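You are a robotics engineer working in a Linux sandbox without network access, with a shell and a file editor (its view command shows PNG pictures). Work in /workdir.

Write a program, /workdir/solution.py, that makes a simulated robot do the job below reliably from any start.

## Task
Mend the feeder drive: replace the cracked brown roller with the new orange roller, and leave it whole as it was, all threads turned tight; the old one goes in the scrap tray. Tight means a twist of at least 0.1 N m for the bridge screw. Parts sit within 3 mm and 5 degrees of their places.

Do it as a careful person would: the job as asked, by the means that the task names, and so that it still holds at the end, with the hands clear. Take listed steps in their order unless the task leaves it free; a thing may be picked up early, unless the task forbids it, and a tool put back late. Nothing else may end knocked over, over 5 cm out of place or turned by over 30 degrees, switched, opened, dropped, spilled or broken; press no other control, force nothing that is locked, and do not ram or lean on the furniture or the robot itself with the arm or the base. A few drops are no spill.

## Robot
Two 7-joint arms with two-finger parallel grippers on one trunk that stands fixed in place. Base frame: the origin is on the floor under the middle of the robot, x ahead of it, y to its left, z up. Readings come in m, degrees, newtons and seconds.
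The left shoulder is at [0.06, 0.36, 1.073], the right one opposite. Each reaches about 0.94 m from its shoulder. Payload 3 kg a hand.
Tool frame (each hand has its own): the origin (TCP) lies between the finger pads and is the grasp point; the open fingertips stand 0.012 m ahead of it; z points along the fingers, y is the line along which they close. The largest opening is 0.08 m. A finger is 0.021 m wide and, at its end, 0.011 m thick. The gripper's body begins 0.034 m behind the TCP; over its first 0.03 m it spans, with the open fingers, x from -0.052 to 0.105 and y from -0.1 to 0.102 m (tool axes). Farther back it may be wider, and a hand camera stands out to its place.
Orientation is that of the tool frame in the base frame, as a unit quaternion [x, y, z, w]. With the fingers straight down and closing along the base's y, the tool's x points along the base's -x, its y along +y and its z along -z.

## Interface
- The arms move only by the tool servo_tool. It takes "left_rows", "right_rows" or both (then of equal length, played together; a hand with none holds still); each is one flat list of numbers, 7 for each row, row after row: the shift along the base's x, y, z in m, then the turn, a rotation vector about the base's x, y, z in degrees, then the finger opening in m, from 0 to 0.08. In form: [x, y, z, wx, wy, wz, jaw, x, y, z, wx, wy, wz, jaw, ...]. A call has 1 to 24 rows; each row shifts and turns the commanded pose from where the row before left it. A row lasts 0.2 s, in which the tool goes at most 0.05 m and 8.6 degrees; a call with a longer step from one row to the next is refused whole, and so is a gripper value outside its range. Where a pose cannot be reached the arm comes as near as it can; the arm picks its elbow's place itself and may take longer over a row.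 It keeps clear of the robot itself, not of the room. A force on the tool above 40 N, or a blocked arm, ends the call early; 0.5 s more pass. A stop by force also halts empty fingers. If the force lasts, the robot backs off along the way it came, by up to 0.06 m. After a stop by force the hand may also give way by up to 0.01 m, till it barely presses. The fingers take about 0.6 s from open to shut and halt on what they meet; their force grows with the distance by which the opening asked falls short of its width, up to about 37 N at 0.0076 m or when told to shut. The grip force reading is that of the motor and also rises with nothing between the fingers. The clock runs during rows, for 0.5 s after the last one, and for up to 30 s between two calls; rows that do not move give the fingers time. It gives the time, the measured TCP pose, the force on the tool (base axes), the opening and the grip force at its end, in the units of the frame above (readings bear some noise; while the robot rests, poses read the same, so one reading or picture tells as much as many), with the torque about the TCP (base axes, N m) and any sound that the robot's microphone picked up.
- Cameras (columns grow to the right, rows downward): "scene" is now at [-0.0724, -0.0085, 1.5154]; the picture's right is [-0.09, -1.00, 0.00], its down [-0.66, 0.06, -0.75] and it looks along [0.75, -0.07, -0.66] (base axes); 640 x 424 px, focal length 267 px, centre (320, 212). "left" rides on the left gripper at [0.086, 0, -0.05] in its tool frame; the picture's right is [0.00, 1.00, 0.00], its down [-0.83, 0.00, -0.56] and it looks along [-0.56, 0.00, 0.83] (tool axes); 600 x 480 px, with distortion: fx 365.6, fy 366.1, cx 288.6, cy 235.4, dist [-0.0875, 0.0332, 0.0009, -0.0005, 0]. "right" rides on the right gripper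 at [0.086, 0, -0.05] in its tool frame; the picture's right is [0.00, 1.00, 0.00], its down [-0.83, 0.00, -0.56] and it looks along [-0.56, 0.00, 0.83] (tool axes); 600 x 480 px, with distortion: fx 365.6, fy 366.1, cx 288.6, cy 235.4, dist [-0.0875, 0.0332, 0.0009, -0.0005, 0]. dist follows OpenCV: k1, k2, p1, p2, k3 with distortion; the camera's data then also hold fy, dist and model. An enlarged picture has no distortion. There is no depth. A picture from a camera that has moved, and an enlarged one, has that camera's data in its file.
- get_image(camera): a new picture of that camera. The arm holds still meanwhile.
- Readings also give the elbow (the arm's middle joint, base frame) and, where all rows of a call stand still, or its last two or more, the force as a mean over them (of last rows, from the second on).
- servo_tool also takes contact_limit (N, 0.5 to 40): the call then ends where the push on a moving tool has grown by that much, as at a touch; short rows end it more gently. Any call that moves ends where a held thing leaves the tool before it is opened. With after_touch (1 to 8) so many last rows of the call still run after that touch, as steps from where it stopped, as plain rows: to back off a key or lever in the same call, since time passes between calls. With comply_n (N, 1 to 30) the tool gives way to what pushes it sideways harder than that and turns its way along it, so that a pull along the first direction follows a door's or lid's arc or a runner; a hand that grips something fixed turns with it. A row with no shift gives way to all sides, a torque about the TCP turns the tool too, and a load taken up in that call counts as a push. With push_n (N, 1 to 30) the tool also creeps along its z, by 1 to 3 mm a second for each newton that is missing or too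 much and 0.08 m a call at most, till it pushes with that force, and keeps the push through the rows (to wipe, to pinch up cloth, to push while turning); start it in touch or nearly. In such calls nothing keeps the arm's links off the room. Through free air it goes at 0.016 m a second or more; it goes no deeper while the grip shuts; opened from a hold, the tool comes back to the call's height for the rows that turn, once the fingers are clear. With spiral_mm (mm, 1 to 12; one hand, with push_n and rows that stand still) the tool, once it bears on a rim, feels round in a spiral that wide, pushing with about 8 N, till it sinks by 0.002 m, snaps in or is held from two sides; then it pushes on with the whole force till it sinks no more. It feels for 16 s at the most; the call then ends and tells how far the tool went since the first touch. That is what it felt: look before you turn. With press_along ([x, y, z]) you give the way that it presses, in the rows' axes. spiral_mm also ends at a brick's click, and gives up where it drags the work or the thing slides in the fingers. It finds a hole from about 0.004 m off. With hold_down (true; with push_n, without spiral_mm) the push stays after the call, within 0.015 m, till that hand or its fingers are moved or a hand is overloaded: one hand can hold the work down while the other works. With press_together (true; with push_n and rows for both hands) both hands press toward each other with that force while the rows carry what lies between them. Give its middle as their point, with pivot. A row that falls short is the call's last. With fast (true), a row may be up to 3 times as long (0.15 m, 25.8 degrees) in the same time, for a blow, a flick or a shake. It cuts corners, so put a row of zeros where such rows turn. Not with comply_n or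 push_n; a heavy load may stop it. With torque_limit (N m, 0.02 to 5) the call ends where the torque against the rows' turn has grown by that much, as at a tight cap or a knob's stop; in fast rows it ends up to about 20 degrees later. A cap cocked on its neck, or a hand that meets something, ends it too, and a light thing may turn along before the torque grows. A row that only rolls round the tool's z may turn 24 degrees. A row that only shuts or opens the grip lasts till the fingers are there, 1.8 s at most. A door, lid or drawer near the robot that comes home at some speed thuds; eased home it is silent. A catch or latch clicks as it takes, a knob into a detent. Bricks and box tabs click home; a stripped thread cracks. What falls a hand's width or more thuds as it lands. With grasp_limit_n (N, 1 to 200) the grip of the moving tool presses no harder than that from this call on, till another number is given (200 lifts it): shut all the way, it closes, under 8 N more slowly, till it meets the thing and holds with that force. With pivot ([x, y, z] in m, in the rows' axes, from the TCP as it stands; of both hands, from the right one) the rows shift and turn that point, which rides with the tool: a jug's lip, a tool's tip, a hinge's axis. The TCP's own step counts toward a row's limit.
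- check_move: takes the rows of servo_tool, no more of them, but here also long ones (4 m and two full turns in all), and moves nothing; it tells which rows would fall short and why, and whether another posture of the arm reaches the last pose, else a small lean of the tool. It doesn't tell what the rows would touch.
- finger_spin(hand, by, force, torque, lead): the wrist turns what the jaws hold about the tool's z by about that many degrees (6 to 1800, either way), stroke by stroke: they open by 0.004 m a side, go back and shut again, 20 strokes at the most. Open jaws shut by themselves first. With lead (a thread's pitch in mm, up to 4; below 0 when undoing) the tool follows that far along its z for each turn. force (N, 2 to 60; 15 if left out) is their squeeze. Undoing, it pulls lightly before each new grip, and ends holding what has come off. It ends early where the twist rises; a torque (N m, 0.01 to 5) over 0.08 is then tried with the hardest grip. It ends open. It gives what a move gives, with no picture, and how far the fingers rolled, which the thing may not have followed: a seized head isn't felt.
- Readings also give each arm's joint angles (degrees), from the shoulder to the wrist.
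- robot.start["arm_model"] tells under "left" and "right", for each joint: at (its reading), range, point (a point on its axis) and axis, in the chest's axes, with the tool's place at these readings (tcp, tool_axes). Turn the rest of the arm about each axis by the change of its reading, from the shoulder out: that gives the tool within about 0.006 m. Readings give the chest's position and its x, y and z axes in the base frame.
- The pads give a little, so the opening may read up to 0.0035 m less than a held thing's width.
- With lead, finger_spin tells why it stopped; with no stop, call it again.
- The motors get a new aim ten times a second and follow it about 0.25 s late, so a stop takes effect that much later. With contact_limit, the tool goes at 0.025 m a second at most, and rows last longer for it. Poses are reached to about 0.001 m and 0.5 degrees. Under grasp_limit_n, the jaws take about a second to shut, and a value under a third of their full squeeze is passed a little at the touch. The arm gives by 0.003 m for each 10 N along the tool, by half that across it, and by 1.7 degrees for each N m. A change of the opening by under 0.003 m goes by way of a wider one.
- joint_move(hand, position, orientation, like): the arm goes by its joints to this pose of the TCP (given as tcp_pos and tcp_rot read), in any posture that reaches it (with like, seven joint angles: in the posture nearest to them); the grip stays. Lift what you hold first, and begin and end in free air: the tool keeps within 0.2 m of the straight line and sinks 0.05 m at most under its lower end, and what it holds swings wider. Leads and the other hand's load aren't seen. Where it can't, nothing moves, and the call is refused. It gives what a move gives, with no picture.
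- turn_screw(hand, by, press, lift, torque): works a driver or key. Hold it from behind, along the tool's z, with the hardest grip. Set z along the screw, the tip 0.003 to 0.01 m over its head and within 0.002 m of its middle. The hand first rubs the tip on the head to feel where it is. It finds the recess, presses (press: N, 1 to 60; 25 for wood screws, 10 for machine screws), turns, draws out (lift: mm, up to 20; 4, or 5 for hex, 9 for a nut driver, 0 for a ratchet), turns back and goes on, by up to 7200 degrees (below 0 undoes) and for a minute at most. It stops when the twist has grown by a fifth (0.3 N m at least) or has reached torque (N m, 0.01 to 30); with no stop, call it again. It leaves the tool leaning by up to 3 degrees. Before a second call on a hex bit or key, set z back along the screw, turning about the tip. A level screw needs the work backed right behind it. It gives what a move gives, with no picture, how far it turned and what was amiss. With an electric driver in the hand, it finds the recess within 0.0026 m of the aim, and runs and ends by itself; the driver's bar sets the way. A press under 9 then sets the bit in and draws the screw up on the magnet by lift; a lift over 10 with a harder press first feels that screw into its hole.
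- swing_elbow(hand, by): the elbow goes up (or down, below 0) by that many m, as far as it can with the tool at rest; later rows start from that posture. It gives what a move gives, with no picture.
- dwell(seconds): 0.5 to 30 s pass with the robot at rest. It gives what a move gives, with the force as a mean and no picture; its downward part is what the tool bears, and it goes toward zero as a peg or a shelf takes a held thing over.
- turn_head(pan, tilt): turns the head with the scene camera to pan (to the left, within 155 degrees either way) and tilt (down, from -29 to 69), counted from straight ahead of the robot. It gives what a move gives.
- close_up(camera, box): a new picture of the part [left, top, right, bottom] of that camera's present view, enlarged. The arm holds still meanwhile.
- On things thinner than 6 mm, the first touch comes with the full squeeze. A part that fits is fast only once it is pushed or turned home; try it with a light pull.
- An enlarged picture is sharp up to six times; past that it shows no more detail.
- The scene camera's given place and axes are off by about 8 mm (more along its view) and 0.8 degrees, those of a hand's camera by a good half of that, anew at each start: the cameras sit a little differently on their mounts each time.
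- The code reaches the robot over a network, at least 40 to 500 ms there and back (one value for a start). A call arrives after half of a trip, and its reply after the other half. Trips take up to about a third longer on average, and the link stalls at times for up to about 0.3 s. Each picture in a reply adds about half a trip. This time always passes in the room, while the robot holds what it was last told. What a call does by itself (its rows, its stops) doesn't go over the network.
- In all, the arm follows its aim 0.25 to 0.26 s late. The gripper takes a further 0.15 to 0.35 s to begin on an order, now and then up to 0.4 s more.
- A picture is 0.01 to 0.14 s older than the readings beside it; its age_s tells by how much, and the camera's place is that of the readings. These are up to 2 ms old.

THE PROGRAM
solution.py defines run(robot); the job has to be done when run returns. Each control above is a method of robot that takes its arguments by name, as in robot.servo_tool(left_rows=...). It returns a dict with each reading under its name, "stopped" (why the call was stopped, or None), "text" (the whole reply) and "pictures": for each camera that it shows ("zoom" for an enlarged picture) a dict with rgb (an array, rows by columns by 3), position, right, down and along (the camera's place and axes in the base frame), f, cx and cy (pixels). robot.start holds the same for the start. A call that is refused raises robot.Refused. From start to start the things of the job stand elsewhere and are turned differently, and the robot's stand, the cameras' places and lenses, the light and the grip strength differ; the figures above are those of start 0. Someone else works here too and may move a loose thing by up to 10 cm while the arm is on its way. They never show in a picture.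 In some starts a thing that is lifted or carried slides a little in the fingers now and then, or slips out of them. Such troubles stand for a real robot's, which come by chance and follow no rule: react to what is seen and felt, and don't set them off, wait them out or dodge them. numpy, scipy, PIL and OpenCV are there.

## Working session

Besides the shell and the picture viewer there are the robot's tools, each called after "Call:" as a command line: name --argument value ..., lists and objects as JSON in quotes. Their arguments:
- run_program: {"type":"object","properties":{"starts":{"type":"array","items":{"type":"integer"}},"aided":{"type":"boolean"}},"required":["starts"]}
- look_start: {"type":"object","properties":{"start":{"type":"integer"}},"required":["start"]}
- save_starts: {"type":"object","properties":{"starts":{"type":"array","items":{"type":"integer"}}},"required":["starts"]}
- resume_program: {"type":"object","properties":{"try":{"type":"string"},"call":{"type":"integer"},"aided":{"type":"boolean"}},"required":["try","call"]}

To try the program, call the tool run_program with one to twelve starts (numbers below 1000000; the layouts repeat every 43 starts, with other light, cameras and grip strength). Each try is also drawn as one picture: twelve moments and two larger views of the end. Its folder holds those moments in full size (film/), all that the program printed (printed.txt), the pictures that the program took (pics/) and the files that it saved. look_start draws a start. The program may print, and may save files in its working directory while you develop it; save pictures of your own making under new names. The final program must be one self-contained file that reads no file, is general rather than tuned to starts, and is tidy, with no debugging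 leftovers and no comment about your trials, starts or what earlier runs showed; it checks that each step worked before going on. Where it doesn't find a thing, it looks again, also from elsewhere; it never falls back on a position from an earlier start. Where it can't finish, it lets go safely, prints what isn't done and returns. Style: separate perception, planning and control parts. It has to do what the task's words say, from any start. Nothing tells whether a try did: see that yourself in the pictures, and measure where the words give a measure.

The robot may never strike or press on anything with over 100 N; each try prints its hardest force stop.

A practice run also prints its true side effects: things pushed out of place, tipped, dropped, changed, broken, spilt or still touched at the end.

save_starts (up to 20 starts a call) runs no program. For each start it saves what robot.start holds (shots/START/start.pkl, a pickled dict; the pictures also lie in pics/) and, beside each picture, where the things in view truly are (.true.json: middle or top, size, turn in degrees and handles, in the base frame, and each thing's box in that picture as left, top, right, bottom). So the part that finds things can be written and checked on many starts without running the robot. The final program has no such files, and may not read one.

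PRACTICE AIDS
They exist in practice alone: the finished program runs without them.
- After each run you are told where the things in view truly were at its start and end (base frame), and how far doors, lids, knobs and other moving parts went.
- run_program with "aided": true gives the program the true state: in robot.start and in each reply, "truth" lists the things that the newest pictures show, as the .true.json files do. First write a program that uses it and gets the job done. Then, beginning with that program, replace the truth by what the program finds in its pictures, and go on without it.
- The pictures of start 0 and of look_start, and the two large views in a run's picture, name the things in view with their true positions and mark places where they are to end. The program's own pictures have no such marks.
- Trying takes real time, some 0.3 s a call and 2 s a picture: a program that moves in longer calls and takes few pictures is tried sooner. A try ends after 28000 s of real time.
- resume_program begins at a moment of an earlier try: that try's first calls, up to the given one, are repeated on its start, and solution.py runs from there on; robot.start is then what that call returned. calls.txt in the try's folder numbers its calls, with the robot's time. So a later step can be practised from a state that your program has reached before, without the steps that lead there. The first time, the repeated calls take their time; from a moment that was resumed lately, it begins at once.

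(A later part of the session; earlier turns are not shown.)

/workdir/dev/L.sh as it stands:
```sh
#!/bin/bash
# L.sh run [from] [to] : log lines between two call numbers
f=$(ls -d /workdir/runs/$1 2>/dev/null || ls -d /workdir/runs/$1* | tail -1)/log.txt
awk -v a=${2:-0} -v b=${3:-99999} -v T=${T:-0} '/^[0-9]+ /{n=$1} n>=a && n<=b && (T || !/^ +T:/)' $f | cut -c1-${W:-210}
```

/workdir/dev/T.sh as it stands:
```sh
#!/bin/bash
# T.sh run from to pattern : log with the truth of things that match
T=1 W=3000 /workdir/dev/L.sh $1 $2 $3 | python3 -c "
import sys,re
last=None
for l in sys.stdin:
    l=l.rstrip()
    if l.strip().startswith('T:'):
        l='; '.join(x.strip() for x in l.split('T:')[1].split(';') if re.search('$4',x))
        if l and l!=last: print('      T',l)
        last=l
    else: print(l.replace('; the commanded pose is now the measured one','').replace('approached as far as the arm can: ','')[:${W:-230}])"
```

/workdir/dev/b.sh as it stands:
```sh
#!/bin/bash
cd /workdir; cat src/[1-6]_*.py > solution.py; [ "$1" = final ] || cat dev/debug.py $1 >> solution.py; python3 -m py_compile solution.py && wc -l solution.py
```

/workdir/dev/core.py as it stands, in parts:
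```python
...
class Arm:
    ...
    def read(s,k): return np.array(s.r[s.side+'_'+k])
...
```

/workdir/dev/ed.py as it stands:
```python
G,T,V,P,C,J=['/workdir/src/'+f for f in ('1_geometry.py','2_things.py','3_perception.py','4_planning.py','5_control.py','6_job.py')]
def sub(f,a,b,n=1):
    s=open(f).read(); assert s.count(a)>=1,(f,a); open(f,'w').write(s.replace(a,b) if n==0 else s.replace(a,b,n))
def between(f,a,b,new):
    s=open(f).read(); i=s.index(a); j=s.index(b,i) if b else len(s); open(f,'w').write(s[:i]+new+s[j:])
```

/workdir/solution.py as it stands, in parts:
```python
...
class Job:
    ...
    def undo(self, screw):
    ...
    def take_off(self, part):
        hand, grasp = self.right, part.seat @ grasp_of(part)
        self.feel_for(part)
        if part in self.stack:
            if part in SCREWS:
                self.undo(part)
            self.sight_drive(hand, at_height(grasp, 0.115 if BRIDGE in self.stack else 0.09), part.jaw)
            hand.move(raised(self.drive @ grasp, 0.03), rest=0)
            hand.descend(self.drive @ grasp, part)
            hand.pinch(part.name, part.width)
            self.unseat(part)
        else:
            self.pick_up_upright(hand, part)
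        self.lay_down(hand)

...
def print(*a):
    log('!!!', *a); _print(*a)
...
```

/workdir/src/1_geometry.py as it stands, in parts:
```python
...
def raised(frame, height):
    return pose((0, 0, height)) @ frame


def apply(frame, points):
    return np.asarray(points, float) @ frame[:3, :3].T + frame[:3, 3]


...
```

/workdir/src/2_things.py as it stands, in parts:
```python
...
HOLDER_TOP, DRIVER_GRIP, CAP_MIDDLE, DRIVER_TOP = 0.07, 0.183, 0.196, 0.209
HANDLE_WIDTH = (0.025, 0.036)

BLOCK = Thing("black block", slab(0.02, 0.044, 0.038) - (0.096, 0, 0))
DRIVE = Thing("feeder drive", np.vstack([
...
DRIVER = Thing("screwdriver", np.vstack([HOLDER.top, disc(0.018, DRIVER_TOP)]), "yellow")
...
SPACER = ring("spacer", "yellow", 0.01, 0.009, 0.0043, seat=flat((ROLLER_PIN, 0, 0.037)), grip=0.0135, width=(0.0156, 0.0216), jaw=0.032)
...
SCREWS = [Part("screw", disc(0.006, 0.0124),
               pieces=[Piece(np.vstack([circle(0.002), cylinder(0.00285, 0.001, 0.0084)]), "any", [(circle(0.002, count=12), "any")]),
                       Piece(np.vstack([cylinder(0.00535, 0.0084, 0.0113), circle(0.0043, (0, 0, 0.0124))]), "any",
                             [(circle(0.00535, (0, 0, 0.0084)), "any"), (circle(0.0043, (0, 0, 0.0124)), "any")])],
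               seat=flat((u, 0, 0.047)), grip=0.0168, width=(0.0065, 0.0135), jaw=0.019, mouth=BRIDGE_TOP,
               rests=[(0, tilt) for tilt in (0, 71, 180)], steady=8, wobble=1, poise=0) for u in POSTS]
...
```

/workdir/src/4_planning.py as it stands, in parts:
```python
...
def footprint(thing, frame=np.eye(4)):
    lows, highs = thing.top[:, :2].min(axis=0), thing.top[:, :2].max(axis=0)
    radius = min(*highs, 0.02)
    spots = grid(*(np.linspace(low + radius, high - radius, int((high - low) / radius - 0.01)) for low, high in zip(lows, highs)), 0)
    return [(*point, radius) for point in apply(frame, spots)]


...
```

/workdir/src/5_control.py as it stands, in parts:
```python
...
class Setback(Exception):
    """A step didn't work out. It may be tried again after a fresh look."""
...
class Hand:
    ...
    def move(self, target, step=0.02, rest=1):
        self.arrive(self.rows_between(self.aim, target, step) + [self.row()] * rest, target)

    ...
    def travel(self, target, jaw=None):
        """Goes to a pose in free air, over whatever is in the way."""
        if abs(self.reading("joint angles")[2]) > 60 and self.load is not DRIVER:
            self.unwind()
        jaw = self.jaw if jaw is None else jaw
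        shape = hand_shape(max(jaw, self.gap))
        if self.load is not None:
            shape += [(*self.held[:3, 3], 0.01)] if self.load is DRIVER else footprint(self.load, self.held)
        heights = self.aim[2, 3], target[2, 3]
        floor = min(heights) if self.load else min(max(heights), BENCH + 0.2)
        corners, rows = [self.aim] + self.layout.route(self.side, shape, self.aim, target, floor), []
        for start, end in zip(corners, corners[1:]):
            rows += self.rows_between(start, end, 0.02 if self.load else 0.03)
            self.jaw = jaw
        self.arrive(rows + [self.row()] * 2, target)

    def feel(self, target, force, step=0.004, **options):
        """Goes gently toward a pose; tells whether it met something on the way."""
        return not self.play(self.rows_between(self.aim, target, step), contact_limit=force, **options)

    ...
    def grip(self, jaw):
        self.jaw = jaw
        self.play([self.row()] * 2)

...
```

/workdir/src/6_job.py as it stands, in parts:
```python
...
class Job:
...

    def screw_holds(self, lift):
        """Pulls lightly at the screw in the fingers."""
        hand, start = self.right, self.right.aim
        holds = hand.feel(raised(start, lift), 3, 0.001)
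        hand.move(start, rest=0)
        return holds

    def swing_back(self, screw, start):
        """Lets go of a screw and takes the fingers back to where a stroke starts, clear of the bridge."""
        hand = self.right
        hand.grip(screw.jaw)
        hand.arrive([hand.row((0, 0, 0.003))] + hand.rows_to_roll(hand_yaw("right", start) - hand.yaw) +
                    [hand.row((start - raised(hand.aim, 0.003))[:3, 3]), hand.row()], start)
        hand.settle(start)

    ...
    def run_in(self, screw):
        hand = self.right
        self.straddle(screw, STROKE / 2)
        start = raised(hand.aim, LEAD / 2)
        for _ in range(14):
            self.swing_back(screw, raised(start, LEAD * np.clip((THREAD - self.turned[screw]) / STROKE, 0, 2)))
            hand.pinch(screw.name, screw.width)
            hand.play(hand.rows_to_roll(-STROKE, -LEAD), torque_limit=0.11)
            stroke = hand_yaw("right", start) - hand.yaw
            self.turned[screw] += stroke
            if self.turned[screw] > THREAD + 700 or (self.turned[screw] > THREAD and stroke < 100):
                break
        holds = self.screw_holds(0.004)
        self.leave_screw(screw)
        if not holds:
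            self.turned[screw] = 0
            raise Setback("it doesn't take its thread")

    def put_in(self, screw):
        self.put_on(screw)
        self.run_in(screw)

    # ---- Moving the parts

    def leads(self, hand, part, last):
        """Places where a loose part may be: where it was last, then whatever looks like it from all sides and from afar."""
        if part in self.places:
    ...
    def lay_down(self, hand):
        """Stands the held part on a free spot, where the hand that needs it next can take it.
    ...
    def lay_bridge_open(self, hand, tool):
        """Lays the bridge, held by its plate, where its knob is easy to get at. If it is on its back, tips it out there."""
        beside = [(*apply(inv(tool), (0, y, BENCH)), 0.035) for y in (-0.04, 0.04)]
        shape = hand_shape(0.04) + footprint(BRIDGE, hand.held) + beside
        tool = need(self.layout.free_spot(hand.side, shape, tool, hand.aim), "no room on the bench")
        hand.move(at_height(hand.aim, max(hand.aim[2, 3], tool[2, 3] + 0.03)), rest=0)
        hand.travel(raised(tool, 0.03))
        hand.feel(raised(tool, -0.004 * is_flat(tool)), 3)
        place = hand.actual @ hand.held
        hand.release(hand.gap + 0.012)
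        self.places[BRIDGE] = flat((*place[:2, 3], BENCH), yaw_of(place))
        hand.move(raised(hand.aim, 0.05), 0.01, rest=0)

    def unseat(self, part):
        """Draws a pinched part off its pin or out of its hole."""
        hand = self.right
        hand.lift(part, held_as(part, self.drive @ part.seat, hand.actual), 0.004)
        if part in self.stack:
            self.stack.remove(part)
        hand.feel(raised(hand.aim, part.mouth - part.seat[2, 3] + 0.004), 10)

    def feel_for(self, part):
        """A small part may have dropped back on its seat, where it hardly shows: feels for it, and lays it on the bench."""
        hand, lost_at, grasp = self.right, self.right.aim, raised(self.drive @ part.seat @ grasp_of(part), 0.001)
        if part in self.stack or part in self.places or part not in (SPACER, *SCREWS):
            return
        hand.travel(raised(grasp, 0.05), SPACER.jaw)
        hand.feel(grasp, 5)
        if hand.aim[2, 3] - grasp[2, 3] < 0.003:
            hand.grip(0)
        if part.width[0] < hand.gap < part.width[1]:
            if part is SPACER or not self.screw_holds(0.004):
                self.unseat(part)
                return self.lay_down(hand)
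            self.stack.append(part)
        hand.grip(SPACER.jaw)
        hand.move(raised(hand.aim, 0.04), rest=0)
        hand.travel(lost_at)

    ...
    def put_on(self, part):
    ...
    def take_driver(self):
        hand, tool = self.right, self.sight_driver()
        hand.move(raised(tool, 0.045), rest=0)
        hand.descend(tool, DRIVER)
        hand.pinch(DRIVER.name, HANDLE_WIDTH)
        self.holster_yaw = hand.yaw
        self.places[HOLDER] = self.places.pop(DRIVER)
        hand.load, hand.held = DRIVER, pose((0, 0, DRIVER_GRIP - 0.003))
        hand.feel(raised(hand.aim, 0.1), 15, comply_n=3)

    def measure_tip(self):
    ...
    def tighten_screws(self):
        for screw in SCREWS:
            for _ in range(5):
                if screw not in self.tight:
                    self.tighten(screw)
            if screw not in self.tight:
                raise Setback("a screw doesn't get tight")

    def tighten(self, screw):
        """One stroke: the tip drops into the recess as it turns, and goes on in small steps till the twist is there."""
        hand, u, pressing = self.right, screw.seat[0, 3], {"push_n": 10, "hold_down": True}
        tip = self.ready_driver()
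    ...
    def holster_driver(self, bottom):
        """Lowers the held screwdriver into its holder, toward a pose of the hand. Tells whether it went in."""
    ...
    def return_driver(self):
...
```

```bash
cd /workdir; dev/T.sh 072_start28 556 578 'screwd' | grep -v "fit " | cut -c1-200; grep -n "stopped" runs/072_start28/log.txt | grep -v "touch\|torque" | cut -c1-260; dev/T.sh 072_start28 108 136 'screwb' | cut -c1-200
```

```text
556 get_image right ready_driver.take_driver.sight_driver
      T screwdc [782, -306, 846] -107.0/87
      search yellow [ 788. -300.  740.] y0 q1.28
557 r ready_driver.take_driver.move t1017 [ 782.3 -301.8  969.3] y15/0.1 F [-0.4, 0.2, -0.1] Mz -0.03 g 0.0601 j2,37,4
558 r ready_driver.take_driver.feel t1020 [ 782.4 -300.7  923.4] y15/0.1 F [-0.1, -1.1, -0.1] Mz 0.02 g 0.0601 j2,40,3
559 r ready_driver.take_driver.grip t1021 [ 783.1 -300.7  923.5] y15/0.1 F [1.1, 0.9, 0.3] Mz 0.0 g 0.0289 j2,40,3
560 r ready_driver.take_driver.feel t1027 [ 783.7 -301.3 1014.2] y15/0.1 F [0.5, -0.3, -0.3] Mz -0.02 g 0.0191 j2,35,4
561 r ready_driver.take_driver.feel t1028 [ 783.2 -301.6 1021.6] y15/0.1 F [0.5, -0.3, -0.9] Mz -0.02 g 0.0191 j2,35,4
562 r ready_driver.measure_tip.travel t1031 [ 811.8 -371.6  990.7] y15/2.2 F [0.1, -0.5, -0.7] Mz 0.0 g 0.0 j-2,40,2 stopped in row 10 (right hand): the force on the tool passed its limit at 46 N (the
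!!! Trying to tighten the screws: the screwdriver slipped out of the fingers
563 l recover.withdraw.grip t1032 [ 452.7  451.9 1080. ] y0/0.3 F [1.0, -1.0, 0.2] Mz 0.0 g 0.0463 j15,-29,-26
564 r recover.withdraw.grip t1033 [ 809.8 -371.   994.4] y15/2.2 F [-0.2, 0.4, -0.1] Mz 0.0 g 0.0191 j-2,40,2
565 r recover.withdraw t1035 [ 811.9 -371.7 1043.4] y15/2.2 F [0.6, 0.1, -1.5] Mz 0.02 g 0.0191 j-2,39,2
566 r take_driver.sight_driver.travel t1037 [ 780.9 -302.3  987.9] y15/0.1 F [0.5, 0.6, -0.8] Mz 0.01 g 0.0602 j2,36,3
567 get_image right ready_driver.take_driver.sight_driver
      T screwdc [777, -309, 846] -2.0/89
      search yellow [ 767. -310.  740.] y0 q1.26
568 r take_driver.sight_driver.travel t1039 [ 769.5 -308.7  983.4] y15/0.3 F [0.4, -0.3, -0.4] Mz -0.04 g 0.0602 j1,34,3
569 get_image right ready_driver.take_driver.sight_driver
      search yellow [ 772. -309.  740.] y0 q1.29
570 r ready_driver.take_driver.move t1040 [ 770.4 -310.7  968.4] y15/0.0 F [-0.3, -0.6, 0.0] Mz -0.01 g 0.0602 j2,35,3
571 r ready_driver.take_driver.feel t1043 [ 772.1 -312.7  922.6] y15/0.1 F [0.4, -0.1, 0.4] Mz -0.01 g 0.0602 j1,38,3
572 r ready_driver.take_driver.grip t1045 [ 771.7 -309.5  921.7] y16/0.0 F [-0.4, 4.7, -0.2] Mz 0.04 g 0.029 j1,38,3
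573 r ready_driver.take_driver.feel t1050 [ 771.6 -309.6 1012.9] y16/0.0 F [0.0, -0.6, -1.0] Mz 0.0 g 0.029 j1,33,4
574 r ready_driver.take_driver.feel t1051 [ 771.7 -311.1 1019.8] y16/0.0 F [0.1, -0.1, -1.6] Mz -0.01 g 0.029 j1,32,4
575 r ready_driver.measure_tip.travel t1055 [ 778.8 -394.9  951.2] y16/0.0 F [-0.2, 0.0, -0.8] Mz 0.03 g 0.029 j-4,37,2
576 r ready_driver.measure_tip.feel t1059 [ 779.8 -394.1  918.8] y16/0.0 F [0.2, 0.6, 0.2] Mz 0.0 g 0.029 j-4,40,2 stopped in row 19 (right hand): touch
577 r ready_driver.measure_tip.move t1061 [ 781.2 -395.2  933.6] y16/0.0 F [0.3, 0.1, -1.9] Mz 0.0 g 0.029 j-4,39,2
578 close_up right tighten.ready_driver.measure_tip
      T screwdc [786, -395, 857] 0.0/89
375:266 r put_on.sight_drive.travel t496 [ 676.6 -248.7  804.3] y12/0.2 F [0.4, 0.3, 0.0] Mz -0.01 g 0.0002 j-11,38,22 stopped in row 12 (right hand): the held thing left the tool; the commanded pose is now the measured one
552:388 r put_on.sight_drive.travel t718 [ 680.7 -248.9  813.9] y-1/0.3 F [-0.1, 0.8, 0.3] Mz 0.0 g 0.0001 j-3,36,14 stopped in row 16 (right hand): the held thing left the tool; the commanded pose is now the measured one
783:562 r ready_driver.measure_tip.travel t1031 [ 811.8 -371.6  990.7] y15/2.2 F [0.1, -0.5, -0.7] Mz 0.0 g 0.0 j-2,40,2 stopped in row 10 (right hand): the force on the tool passed its limit at 46 N (the readings are from after the stop); the commanded pose i
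108 r take_off.undo.roll t203 [684.1  68.3 808.9] y205/0.5 F [0.1, 1.4, -0.2] Mz -0.01 g 0.0089 j9,67,43
109 r undo.swing_back.grip t204 [685.7  65.8 807.9] y205/0.5 F [-0.4, 0.3, 0.2] Mz 0.0 g 0.0192 j8,67,43
110 r take_off.undo.swing_back t208 [687.1  66.8 807.3] y-39/0.3 F [0.1, 0.2, -0.4] Mz -0.01 g 0.0192 j30,57,7
111 r undo.swing_back.move t208 [684.2  67.3 807.3] y-39/0.3 F [-0.4, 0.1, -0.5] Mz 0.02 g 0.0192 j30,57,7
112 r take_off.undo.grip t210 [684.3  67.7 807.6] y-39/0.6 F [0.9, 1.2, 0.4] Mz 0.03 g 0.0095 j30,57,7
113 r take_off.undo.roll t213 [685.2  68.7 807.9] y205/0.6 F [3.7, 0.8, -0.3] Mz 0.01 g 0.0095 j9,67,42
114 r undo.screw_holds.feel t214 [685.4  67.9 808.1] y205/0.6 F [-0.1, -1.2, 0.8] Mz 0.04 g 0.0095 j9,67,42 stopped in row 3 (right hand): touch
115 r undo.screw_holds.move t215 [685.5  68.  808.1] y205/0.3 F [-4.4, -3.3, 0.6] Mz -0.01 g 0.0095 j9,67,42
116 r undo.swing_back.grip t217 [685.5  67.9 808.1] y205/0.3 F [0.2, -0.1, 0.1] Mz -0.02 g 0.0185 j9,67,42
117 r take_off.undo.swing_back t220 [686.5  68.9 807. ] y-39/0.4 F [0.0, -0.1, -0.4] Mz 0.02 g 0.0185 j31,58,5
118 r undo.swing_back.move t221 [686.5  68.8 806.8] y-39/0.4 F [0.3, -0.1, 0.0] Mz 0.02 g 0.0185 j31,58,5
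119 r take_off.undo.grip t223 [683.5  68.1 807.4] y-39/0.5 F [-3.2, -2.4, 1.3] Mz -0.03 g 0.0093 j31,58,5
120 r take_off.undo.roll t225 [684.7  68.8 808.6] y205/0.4 F [-4.0, -3.0, 0.5] Mz -0.04 g 0.0093 j9,66,41
121 r undo.screw_holds.feel t227 [686.6  68.1 812.5] y205/0.4 F [-0.1, 0.6, -0.7] Mz -0.01 g 0.0093 j9,66,41
122 r undo.screw_holds.move t227 [685.9  68.4 808.3] y205/0.4 F [-0.7, -0.2, -0.1] Mz 0.01 g 0.0096 j10,67,41
123 r undo.leave_screw.grip t229 [685.7  68.5 808.4] y205/0.3 F [0.2, 0.6, -0.7] Mz 0.02 g 0.0187 j9,66,41
124 r undo.leave_screw.move t230 [685.4  68.5 838.3] y205/0.3 F [0.3, -1.1, 0.3] Mz 0.02 g 0.0187 j8,64,44
125 r undo.leave_screw.roll t232 [686.2  68.1 839.3] y-28/0.4 F [-0.3, -0.3, 0.1] Mz 0.01 g 0.0187 j29,55,8
126 r take_off.sight_drive.travel t234 [686.1  67.4 855.6] y-28/0.4 F [0.3, -0.2, -0.3] Mz 0.01 g 0.0187 j29,54,8
127 get_image right take_off.sight_drive
      T screwb [685, 69, 793] 127.0/0; screwb [719, -187, 746] -130.0/0
      search orange [628. -62. 740.] y0 q0.00
      fit fit_drive [652.6   5.  739.3] y-116.8/0.1 q0.86 d [ 1.3 -2.  -1.2]
128 r take_off.move t236 [684.8  68.6 834.6] y-27/0.2 F [0.0, 0.3, 0.8] Mz 0.01 g 0.0187 j29,55,8
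129 r take_off.feel t238 [686.   67.7 804.5] y-27/0.1 F [-0.3, 0.3, 0.4] Mz 0.02 g 0.0187 j29,58,8
130 r take_off.grip t239 [683.6  68.6 803.5] y-27/0.2 F [0.2, 2.3, -0.6] Mz -0.02 g 0.0097 j29,58,8
131 r take_off.unseat.feel t240 [682.7  67.3 804.3] y-27/0.2 F [-2.4, 1.0, 0.1] Mz -0.04 g 0.0097 j29,58,8 stopped in row 2 (right hand): touch
!!! Trying to take out the second screw: the screw doesn't lift
132 l recover.withdraw.grip t242 [ 450.8  450.5 1080.8] y-0/0.0 F [0.3, 0.1, -0.3] Mz 0.0 g 0.0799 j-1,-27,-11
133 r recover.withdraw.grip t243 [685.2  67.  804.6] y-27/0.2 F [-0.6, 0.9, 0.6] Mz 0.01 g 0.0197 j29,58,8
134 r recover.withdraw t244 [686.7  66.  854.5] y-27/0.2 F [0.6, -0.8, 0.1] Mz -0.04 g 0.0197 j29,53,8
135 r straddle.sight_drive.travel t246 [656.1   4.9 853.9] y-27/0.1 F [-0.2, 0.1, 0.0] Mz 0.0 g 0.0197 j25,41,8
136 get_image right undo.straddle.sight_drive
      T screwb [683, 68, 793] 109.0/0; screwb [719, -187, 746] -130.0/0
      search orange [ 632. -164.  740.] y0 q0.73
      fit fit_part [ 629.1 -170.9  751.6] y3.9/0.0 q0.23 d [-2.9 -6.9  1.1]
      fit fit_part [ 632.2 -180.1  751.6] y-1.2/0.0 q0.96 d [ 2.5 -9.4  0. ]
      fit fit_drive [651.6   5.8 739. ] y-116.3/0.1 q0.93 d [-0.3 -1.3 -0.3]
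```

```bash
cd /workdir; cat > /tmp/p3.py <<'E'
exec(open('/workdir/dev/ed.py').read())
sub(C,"shape += [(*self.held[:3, 3], 0.01)] if self.load is DRIVER else footprint(self.load, self.held)",
"shape += [(*apply(self.held, (0, 0, SLIDE)), 0.01)] if self.load is DRIVER else footprint(self.load, self.held)")
sub(T,"HANDLE_WIDTH = (0.025, 0.036)\n","HANDLE_WIDTH = (0.025, 0.036)\nSLIDE = 0.03  # how far the screwdriver can slide down in the fingers before it drops\n")
sub(J,'''        hand.feel(raised(hand.aim, 0.1), 15, comply_n=3)
''','''        hand.feel(raised(tool, HOLDER_TOP + SLIDE + 0.01), 15, 0.005, comply_n=3)
        if hand.gap < HANDLE_WIDTH[0] and self.holster_driver(raised(tool, 0.02)):
            raise Setback("the screwdriver slid in the fingers")
''')
sub(J,"hand.travel(raised(tool, 0.03))\n        if not hand.feel(raised(tool, -0.015)","hand.travel(raised(tool, SLIDE))\n        if not hand.feel(raised(tool, -0.015)")
between(J,'    def screw_holds(','    def swing_back(','''    def screw_holds(self, lift):
        """Pulls lightly at the screw in the fingers: twice, since the first pull may only ease a push."""
        hand, start = self.right, self.right.aim
        holds = all(hand.feel(raised(hand.aim, lift), 3, 0.001) for _ in range(2))
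        hand.move(start, rest=0)
        return holds

''')
sub(J,'''        if not holds:
            self.turned[screw] = 0
            raise Setback("it doesn't take its thread")

    def put_in(self, screw):
        self.put_on(screw)
        self.run_in(screw)
''','''        if not holds:
            raise Setback("it doesn't take its thread")

    def put_in(self, screw):
        """Seats a screw and runs it in. If that fails, the screw counts as lost till the fingers have felt for it."""
        self.put_on(screw)
        try:
            self.run_in(screw)
        except Setback:
            self.stack.remove(screw)
            raise
''')
sub(J,'''        if part.width[0] < hand.gap < part.width[1]:
            if part is SPACER or not self.screw_holds(0.004):
                self.unseat(part)
                return self.lay_down(hand)
            self.stack.append(part)
        hand.grip(SPACER.jaw)
''','''        found = part.width[0] < hand.gap < part.width[1]
        if found and part in SCREWS and self.screw_holds(0.004):
            self.stack.append(part)
        else:
            self.turned[part] = 0
            if found:
                self.unseat(part)
                return self.lay_down(hand)
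        hand.grip(SPACER.jaw)
''')
sub(J,'''        for screw in SCREWS:
            for _ in range(5):
                if screw not in self.tight:
                    self.tighten(screw)
            if screw not in self.tight:
''','''        for screw in SCREWS:
            if screw not in self.stack:
                self.return_driver()
                self.put_in(screw)
            for _ in range(5):
                if screw not in self.tight:
                    self.tighten(screw)
            if screw not in self.tight:
                self.stack.remove(screw)
''')
E
python3 /tmp/p3.py; dev/b.sh; grep -n "def travel" -A16 src/5_control.py
```

```text
2181 solution.py
141:    def travel(self, target, jaw=None):
142-        """Goes to a pose in free air, over whatever is in the way."""
143-        if abs(self.reading("joint angles")[2]) > 60 and self.load is not DRIVER:
144-            self.unwind()
145-        jaw = self.jaw if jaw is None else jaw
146-        shape = hand_shape(max(jaw, self.gap))
147-        if self.load is not None:
148-            shape += [(*apply(self.held, (0, 0, SLIDE)), 0.01)] if self.load is DRIVER else footprint(self.load, self.held)
149-        heights = self.aim[2, 3], target[2, 3]
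150-        floor = min(heights) if self.load else min(max(heights), BENCH + 0.2)
151-        corners, rows = [self.aim] + self.layout.route(self.side, shape, self.aim, target, floor), []
152-        for start, end in zip(corners, corners[1:]):
153-            rows += self.rows_between(start, end, 0.02 if self.load else 0.03)
154-            self.jaw = jaw
155-        self.arrive(rows + [self.row()] * 2, target)
156-
157-    def feel(self, target, force, step=0.004, **options):
```

```bash
cd /workdir; cat > /tmp/p4.py <<'E'
exec(open('/workdir/dev/ed.py').read())
sub(J,'''                self.undo(part)
''','''                self.undo(part)
                self.stack.remove(part)
''')
E
python3 /tmp/p4.py; dev/b.sh final; awk 'length>120{print FILENAME":"FNR": "length}' src/*.py | wc -l; awk 'length>120{print FILENAME":"FNR":"$0}' src/*.py | sed 's/^src\///'; python3 - <<'E'
import ast,re
s=open('/workdir/solution.py').read(); t=ast.parse(s)
names=set()
for n in ast.walk(t):
    if isinstance(n,(ast.FunctionDef,ast.ClassDef)): names.add(n.name)
    if isinstance(n,ast.ImportFrom): names|={a.name for a in n.names}
for n in t.body:
    if isinstance(n,ast.Assign):
        for x in ast.walk(n.targets[0]):
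            if isinstance(x,ast.Name): names.add(x.id)
print([n for n in names if len(re.findall(r'\b'+n+r'\b',s))<2])
E
```

```text
2093 solution.py
44
2_things.py:66:    return grid(np.arange(-length / 2, length / 2 + 1e-6, 0.002), np.arange(-width / 2, width / 2 + 1e-6, 0.002), height)
2_things.py:102:                            [(circle(0.004, (x, 0, z), 20), "dark") for x in (*POSTS, ROLLER_PIN, -ROLLER_PIN) for z in (0, 0.004)]),
2_things.py:106:SPACER = ring("spacer", "yellow", 0.01, 0.009, 0.0043, seat=flat((ROLLER_PIN, 0, 0.037)), grip=0.0135, width=(0.0156, 0.0216), jaw=0.032)
2_things.py:108:    ring(name, colour, 0.018, 0.018, 0.009, seat=flat((ROLLER_PIN, 0, 0.019), 65), grip=0.017, width=(0.031, 0.039), jaw=0.046)
2_things.py:111:               pieces=[Piece(np.vstack([circle(0.002), cylinder(0.00285, 0.001, 0.0084)]), "any", [(circle(0.002, count=12), "any")]),
2_things.py:120:    return Piece(apply(DRIVER_AXIS, np.vstack([circle(radius, (0, 0, along), 16) for along, radius in sections])), colour)
2_things.py:125:FALLEN = Part("fallen screwdriver", np.vstack([slab(0.032, 0.104, 0.032) + (0, 0.005, 0), slab(0.004, 0.108, 0.014) + (0, 0.11, 0)]),
3_perception.py:21:            shank = np.vstack([grid((-0.0105, 0.0105), (0.004, 0.015), -0.004), grid((-0.012, 0.012), (0.006, 0.032), -0.045)])
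3_perception.py:67:                "black": np.clip(-light, 0, 1) * np.clip(cv2.blur(redness - yellowness, (5, 5)) / 0.06, 0.15, 1) * (cv2.dilate(redness, np.ones((5, 5))) < 0.13),
3_perception.py:167:    return np.c_[starts + shares * steps, steps / norm(steps, axis=1, keepdims=True), np.tile(TINTS[tint], (len(steps), 1))]
3_perception.py:247:    """The shift, along the first two free axes and in units of their freedom, that meets the most edges, and their mean step."""
3_perception.py:250:    flows = np.array([in_picture(view, frame @ pose(np.eye(3)[axis] * freedom[axis]), edges)[0] - pixels for axis in axes])
3_perception.py:254:    across, along = (view.sample(pixels - way, blend=cv2.INTER_LINEAR) - view.sample(pixels + way, blend=cv2.INTER_LINEAR)
3_perception.py:344:    rules = [(0, inside < 0.012 or part.oblong), (PLATE_TOP, inside > -0.012), (0.037, inside > 0), (BRIDGE_TOP, inside > 0.02),
3_perception.py:372:    yaws, scores, strip = np.arange(0, 180), [], grid(np.linspace(-0.075, 0.075, 40), np.arange(-0.025, 0.025, 0.0005), 0)
3_perception.py:398:        for yaw in lengthwise(view, part, point, tilt, lines) if part.oblong else range(0, 360, 12 if roll % 180 else 360):
3_perception.py:430:    across = [np.abs(right * np.cos(angle) + down * np.sin(angle)) for angle in np.linspace(0, np.pi, 12, False, dtype=np.float32)]
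3_perception.py:434:    poses = [pose(rotation=turn("xyz", (roll, pitch, yaw))) for pitch, roll in part.rests for yaw in range(0, 360, 30 if roll % 180 else 360)]
3_perception.py:465:    """A held part's pose in the tool's frame: as before, unless it has plainly slid or tipped. None if it doesn't show."""
3_perception.py:496:    tip = light[row:row + 2 * apart, column:column + 2 * apart] < blurred[row + apart, column + apart] + darker.max() / 2
4_planning.py:11:HEEL, HEEL_HEIGHT = 46, 0.062  # the roll at which an inverted bridge tips out of the fingers, and how low the hand gets then
4_planning.py:44:    return next(drawn for drawn in (pose(inward * share * (1, 1, 0)) @ tool for share in np.linspace(0, 1, 200)) if reaches(side, drawn))
4_planning.py:115:    """Counts the hand poses that are like one, from 1 for the same down to 0 where the fingers or the body are elsewhere."""
4_planning.py:197:    palm = [(0, y, z, radius) for y in (-0.06, -0.03, 0, 0.03, 0.06) for z, radius in ((-0.023, 0.018), (-0.028, 0.028))]
4_planning.py:204:    spots = grid(*(np.linspace(low + radius, high - radius, int((high - low) / radius - 0.01)) for low, high in zip(lows, highs)), 0)
4_planning.py:233:        """For each pose of a shape over a floor, the least sideways gap to anything that stands as high, but for some slack."""
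4_planning.py:243:            gaps[levels == level] = distance_transform_edt(heights <= level, sampling=CELL)[cells_of(points[levels == level])]
4_planning.py:264:        """Of hand poses in order of liking, the first with room to spare or else the roomiest, leaned to be in reach."""
4_planning.py:287:                      product(yaws, (0, -16, 16)[:1 + 2 * is_flat(place)], (0, -0.006, 0.006), (0, 0.003)[:1 + is_flat(place)])]
4_planning.py:291:        costs = [awkwardness(part, place, tool) + 0.03 * likeness(tool, self.tried) + 0.06 * likeness(tool, shunned) for tool in tools]
4_planning.py:299:        for slide, yaw in product((0, 0.022, -0.022, 0.034, -0.034, 0.046, -0.046), handy(side, yaw_of(place) + np.array([0, 180]))):
4_planning.py:326:        scores = 12 * np.minimum(room, 0.03) + 3 * np.minimum(inland, 0.15 if any(tips) else 0.1) - detour - 3 * stretch - share
5_control.py:148:            shape += [(*apply(self.held, (0, 0, SLIDE)), 0.01)] if self.load is DRIVER else footprint(self.load, self.held)
5_control.py:183:                hand=self.side, position=tool[:3, 3].tolist(), orientation=Rotation.from_matrix(tool[:3, :3]).as_quat().tolist(),
6_job.py:173:            self.places[DRIVE] = levelled(need(find_drive(view, before, BRIDGE in self.stack), "lost sight of the drive"))
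6_job.py:200:        ends = [need(leaned(hand.side, knob_of(drive)), "the drive is out of reach") for drive in (self.drive, shift @ self.drive)]
6_job.py:288:        """Places where a loose part may be: where it was last, then whatever looks like it from all sides and from afar."""
6_job.py:326:        knobs = [apply(place, (0, 0, 0.75 * BRIDGE.height)) for place in self.likenesses(view, BRIDGE, around(last, 0.16))]
6_job.py:335:        places = [locate(hand.look_closely(point), screw, point, self.drive) for point in lookalikes(view, screw, middle, span)[:6]]
6_job.py:351:            found = spot(view, part, around(pose(view.meet(view.project(expected), BENCH + level)), 0.035 if part is BRIDGE else 0.05))
6_job.py:395:        tool, jaw = need(self.layout.grasp_by_plate(hand.side), far) if by_plate else (need(self.layout.grasp(hand.side, part, jaw), far), jaw)
6_job.py:450:        """Lays the bridge, held by its plate, where its knob is easy to get at. If it is on its back, tips it out there."""
6_job.py:471:        """A small part may have dropped back on its seat, where it hardly shows: feels for it, and lays it on the bench."""
6_job.py:597:        tool = need(self.layout.free_spot("right", bare, upright((0, 0, BENCH + length), 0), hand.aim), "no room on the bench")
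[]
```

```bash
cd /workdir; ls; wc -l src/*.py solution.py; awk 'length>120 {print FILENAME":"FNR": "length}' src/*.py; cat dev/b.sh
```

```text
__pycache__
dev
m.png
m1.png
m2.png
mont.py
o.txt
pics
reach.py
runs
shots
solution.py
src
start0
truth20.txt
   108 src/1_geometry.py
   132 src/2_things.py
   586 src/3_perception.py
   341 src/4_planning.py
   225 src/5_control.py
   701 src/6_job.py
  2093 solution.py
  4186 total
src/2_things.py:66: 121
src/2_things.py:102: 133
src/2_things.py:106: 137
src/2_things.py:108: 127
src/2_things.py:111: 134
src/2_things.py:120: 122
src/2_things.py:125: 133
src/3_perception.py:21: 127
src/3_perception.py:67: 161
src/3_perception.py:167: 124
src/3_perception.py:247: 129
src/3_perception.py:250: 123
src/3_perception.py:254: 122
src/3_perception.py:344: 128
src/3_perception.py:372: 122
src/3_perception.py:398: 123
src/3_perception.py:430: 131
src/3_perception.py:434: 142
src/3_perception.py:465: 123
src/3_perception.py:496: 121
src/4_planning.py:11: 125
src/4_planning.py:44: 137
src/4_planning.py:115: 125
src/4_planning.py:197: 121
src/4_planning.py:204: 133
src/4_planning.py:233: 128
src/4_planning.py:243: 126
src/4_planning.py:264: 121
src/4_planning.py:287: 128
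src/4_planning.py:291: 135
src/4_planning.py:299: 133
src/4_planning.py:326: 128
src/5_control.py:148: 123
src/5_control.py:183: 129
src/6_job.py:173: 122
src/6_job.py:200: 131
src/6_job.py:288: 124
src/6_job.py:326: 123
src/6_job.py:335: 132
src/6_job.py:351: 135
src/6_job.py:395: 143
src/6_job.py:450: 124
src/6_job.py:471: 124
src/6_job.py:597: 127
#!/bin/bash
cd /workdir; cat src/[1-6]_*.py > solution.py; [ "$1" = final ] || cat dev/debug.py $1 >> solution.py; python3 -m py_compile solution.py && wc -l solution.py
```

```bash
cd /workdir; cat src/1_geometry.py src/2_things.py
```

```text
"""Mend the feeder drive: swap its cracked roller for the new one.

The fingers undo and run in the two bridge screws, and the screwdriver tightens them. What comes off the drive
waits on the bench beside it. Lengths are in metres and angles in degrees; a pose is a 4 x 4 matrix.
"""
from dataclasses import dataclass
from functools import cached_property
from itertools import combinations, product

import cv2
import numpy as np
from numpy.linalg import inv, norm
from scipy.ndimage import distance_transform_edt, gaussian_filter1d, maximum_filter, maximum_filter1d
from scipy.spatial import ConvexHull
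from scipy.spatial.distance import cdist
from scipy.spatial.transform import Rotation


# ======================================================================================================================
# Geometry
# ======================================================================================================================

def pose(position=(0, 0, 0), rotation=np.eye(3)):
    matrix = np.eye(4)
    matrix[:3, :3], matrix[:3, 3] = rotation, position
    return matrix


def turn(axis, angle):
    return Rotation.from_euler(axis, angle, degrees=True).as_matrix()


def flat(position, yaw=0):
    return pose(position, turn("z", yaw))


def twist(step):
    return pose(step[:3], Rotation.from_rotvec(step[3:], degrees=True).as_matrix())


def raised(frame, height):
    return pose((0, 0, height)) @ frame


def apply(frame, points):
    return np.asarray(points, float) @ frame[:3, :3].T + frame[:3, 3]


def heading(vector):
    return np.degrees(np.arctan2(vector[1], vector[0]))


def yaw_of(frame):
    return heading(frame[:, 0])


def tilt_of(frame):
    return np.degrees(np.arccos(np.clip(frame[2, 2], -1, 1)))


def pitch_of(tool):
    """How far a hand is tipped about the fingers' closing line."""
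    return np.degrees(np.arctan2(tool[2, 0], -tool[2, 2]))


def lean_of(tool):
    """How far a hand is from pointing straight down."""
    return 180 - tilt_of(tool)


def is_flat(frame):
    return abs(frame[2, 2]) > 0.999


def is_inverted(frame):
    return frame[2, 2] < -0.6


def levelled(frame):
    return flat(frame[:3, 3], yaw_of(frame))


def wrap(angle, middle=0, period=360):
    return (angle - middle + period / 2) % period + middle - period / 2


def align(source, target):
    """The smallest rotation that turns one direction into another."""
    return Rotation.align_vectors([target], [source])[0].as_matrix()


def grid(xs, ys, zs):
    return np.array([(x, y, z) for x in np.ravel(xs) for y in np.ravel(ys) for z in np.ravel(zs)], float)


def rectangle(xs, ys, z):
    return grid(xs, ys, z)[[0, 2, 3, 1]]


def circle(radius, centre=(0, 0, 0), count=32):
    angles = np.linspace(0, 2 * np.pi, count, endpoint=False)
    return radius * np.c_[np.cos(angles), np.sin(angles), np.zeros(count)] + centre


def cylinder(radius, bottom, top):
    return np.vstack([circle(radius, (0, 0, bottom)), circle(radius, (0, 0, top))])


# ======================================================================================================================
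# The things: a thing's frame lies in the middle of its underside
# ======================================================================================================================

BENCH = 0.74
AREA = ((0.45, 1.1), (-0.62, 0.52))
BITE = 0.0065  # from the grasp point to where the pads bear


@dataclass(eq=False)
class Thing:
    name: str
    top: np.ndarray  # points that cover it from above
    colour: str = ""


@dataclass
class Piece:
    """A convex piece of a part."""
    corners: np.ndarray
    colour: str
    marks: list = ()  # polygons that show on its top or on its underside, each with its colour


@dataclass(eq=False, kw_only=True)
class Part(Thing):
    """A thing that can be picked up from wherever it lies."""
    pieces: list  # from the bottom up
    grip: float  # height of the grasp point over its underside
    width: tuple  # the least and the most that the opening may be while it is held
    jaw: float  # the opening that fits round it on its seat
    rests: list  # the tilts, about its y and x axes, in which it may come to rest
    steady: float  # the tilt from which it surely drops back upright
    wobble: float = 8  # how far it may be tilted from the nearest of its rests
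    poise: float = 0.08  # how much it counts for a pose that it lies flat
    slides: tuple = (0,)  # how far along its y axis it may be gripped from its middle
    seat: np.ndarray = None  # its pose on the drive
    mouth: float = 0.055  # height over the bench at which it meets its pin or hole

    @property
    def height(self):
        return self.top[0, 2]

    @property
    def radius(self):
        return self.top[:, :2].max(axis=0).min()

    @property
    def oblong(self):
        return self.top[:, :2].max() > 2 * self.radius

    @cached_property
    def corners(self):
        return np.vstack([piece.corners for piece in self.pieces])

    @property
    def waist(self):
        """The point that belongs between the pads, however it lies."""
        return np.array([0, 0, self.grip - BITE])

    def lowest(self, frame):
        return apply(frame, self.corners)[:, 2].min()


def slab(length, width, height):
    return grid(np.arange(-length / 2, length / 2 + 1e-6, 0.002), np.arange(-width / 2, width / 2 + 1e-6, 0.002), height)


def disc(radius, height):
    points = slab(2 * radius, 2 * radius, height)
    return points[norm(points[:, :2], axis=1) <= radius]


PLATE_TOP, GUIDE_TOP, PIN_TOP, BRIDGE_TOP, HEAD_TOP = 0.016, 0.03, 0.055, 0.051, 0.056
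ROLLER_PIN, POSTS = 0.0225, (0.07, -0.07)
STROKE, LEAD = 244, 0.0007  # what the fingers turn a screw by in one grip, and how far that moves it
THREAD = 1200  # what a screw takes at the least before its head comes down on the bridge
TWIST = 0.27  # N m that a screw is tightened to
HOLDER_TOP, DRIVER_GRIP, CAP_MIDDLE, DRIVER_TOP = 0.07, 0.183, 0.196, 0.209
HANDLE_WIDTH = (0.025, 0.036)
SLIDE = 0.03  # how far the screwdriver can slide down in the fingers before it drops

BLOCK = Thing("black block", slab(0.02, 0.044, 0.038) - (0.096, 0, 0))
DRIVE = Thing("feeder drive", np.vstack([
    slab(0.22, 0.11, PLATE_TOP), BLOCK.top, slab(0.012, 0.024, GUIDE_TOP) + (0, 0.04, 0),
    disc(0.023, 0.04) - (ROLLER_PIN, 0, 0), *(disc(0.009, 0.047) + (u, 0, 0) for u in POSTS),
    *(disc(0.004, PIN_TOP) + (u, 0, 0) for u in (ROLLER_PIN, -ROLLER_PIN))]))
TRAY = Thing("scrap tray", slab(0.13, 0.1, 0.03), "red")
HOLDER = Thing("holder", disc(0.04, HOLDER_TOP))
DRIVER = Thing("screwdriver", np.vstack([HOLDER.top, disc(0.018, DRIVER_TOP)]), "yellow")


def ring(name, colour, radius, height, core, **fields):
    marks = [(circle(core, (0, 0, z), 20), "any") for z in (0, height)]
    return Part(name, disc(radius, height), colour, rests=[(0, tilt) for tilt in (0, 20, 45, 70, 90)], steady=45,
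                pieces=[Piece(cylinder(radius - 0.0002, 0.0003, height - 0.0003), colour, marks)], **fields)


BRIDGE = Part("bridge", np.vstack([slab(0.016, 0.022, 0.019), slab(0.164, 0.024, 0.004)]), "black",
              pieces=[Piece(grid((-0.082, 0.082), (-0.012, 0.012), (0, 0.004)), "any",
                            [(rectangle((-0.082, 0.082), (-0.012, 0.012), 0.004), "any")] +
                            [(circle(0.004, (x, 0, z), 20), "dark") for x in (*POSTS, ROLLER_PIN, -ROLLER_PIN) for z in (0, 0.004)]),
                      Piece(grid((-0.0076, 0.0076), (-0.011, 0.011), (0.004, 0.0192)), "dark")],
              seat=flat((0, 0, 0.047)), grip=0.0228, width=(0.0123, 0.0183), jaw=0.03,
              rests=[(0, 0), (8, 0), (17, 0), (0, 25), (0, 90), (8, 90), (-8, 90), (0, 180), (11, 180)], steady=60)
SPACER = ring("spacer", "yellow", 0.01, 0.009, 0.0043, seat=flat((ROLLER_PIN, 0, 0.037)), grip=0.0135, width=(0.0156, 0.0216), jaw=0.032)
OLD_ROLLER, NEW_ROLLER = (
    ring(name, colour, 0.018, 0.018, 0.009, seat=flat((ROLLER_PIN, 0, 0.019), 65), grip=0.017, width=(0.031, 0.039), jaw=0.046)
    for name, colour in (("cracked roller", "brown"), ("new roller", "orange")))
SCREWS = [Part("screw", disc(0.006, 0.0124),
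               pieces=[Piece(np.vstack([circle(0.002), cylinder(0.00285, 0.001, 0.0084)]), "any", [(circle(0.002, count=12), "any")]),
                       Piece(np.vstack([cylinder(0.00535, 0.0084, 0.0113), circle(0.0043, (0, 0, 0.0124))]), "any",
                             [(circle(0.00535, (0, 0, 0.0084)), "any"), (circle(0.0043, (0, 0, 0.0124)), "any")])],
               seat=flat((u, 0, 0.047)), grip=0.0168, width=(0.0065, 0.0135), jaw=0.019, mouth=BRIDGE_TOP,
               rests=[(0, tilt) for tilt in (0, 71, 180)], steady=8, wobble=1, poise=0) for u in POSTS]


def barrel(colour, *sections):
    """A round piece of the lying screwdriver, from pairs of a distance toward its tip and a radius."""
    return Piece(apply(DRIVER_AXIS, np.vstack([circle(radius, (0, 0, along), 16) for along, radius in sections])), colour)


DRIVER_AXIS = pose((0, 0, 0.016), turn("x", -93.5))
FALLEN_TIP = apply(DRIVER_AXIS, (0, 0, 0.164))
FALLEN = Part("fallen screwdriver", np.vstack([slab(0.032, 0.104, 0.032) + (0, 0.005, 0), slab(0.004, 0.108, 0.014) + (0, 0.11, 0)]),
              "black", pieces=[barrel("yellow", (-0.031, 0.016), (-0.04, 0.0135), (-0.046, 0.005)),
                               barrel("any", (0.057, 0.0027), (0.163, 0.0027)),
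                               barrel("yellow", (0.033, 0.013), (0.053, 0.0135), (0.057, 0.01)),
                               barrel("dark", (0.032, 0.013), (0.012, 0.016), (-0.031, 0.016))],
              grip=0.017, width=(0.002, 0.036), jaw=0.04, slides=(0, 0.02, -0.02, 0.04, 0.08, 0.11),
              rests=[(0, tilt) for tilt in (0, -8, -16, 10, 25)], steady=60, poise=0.2)
```

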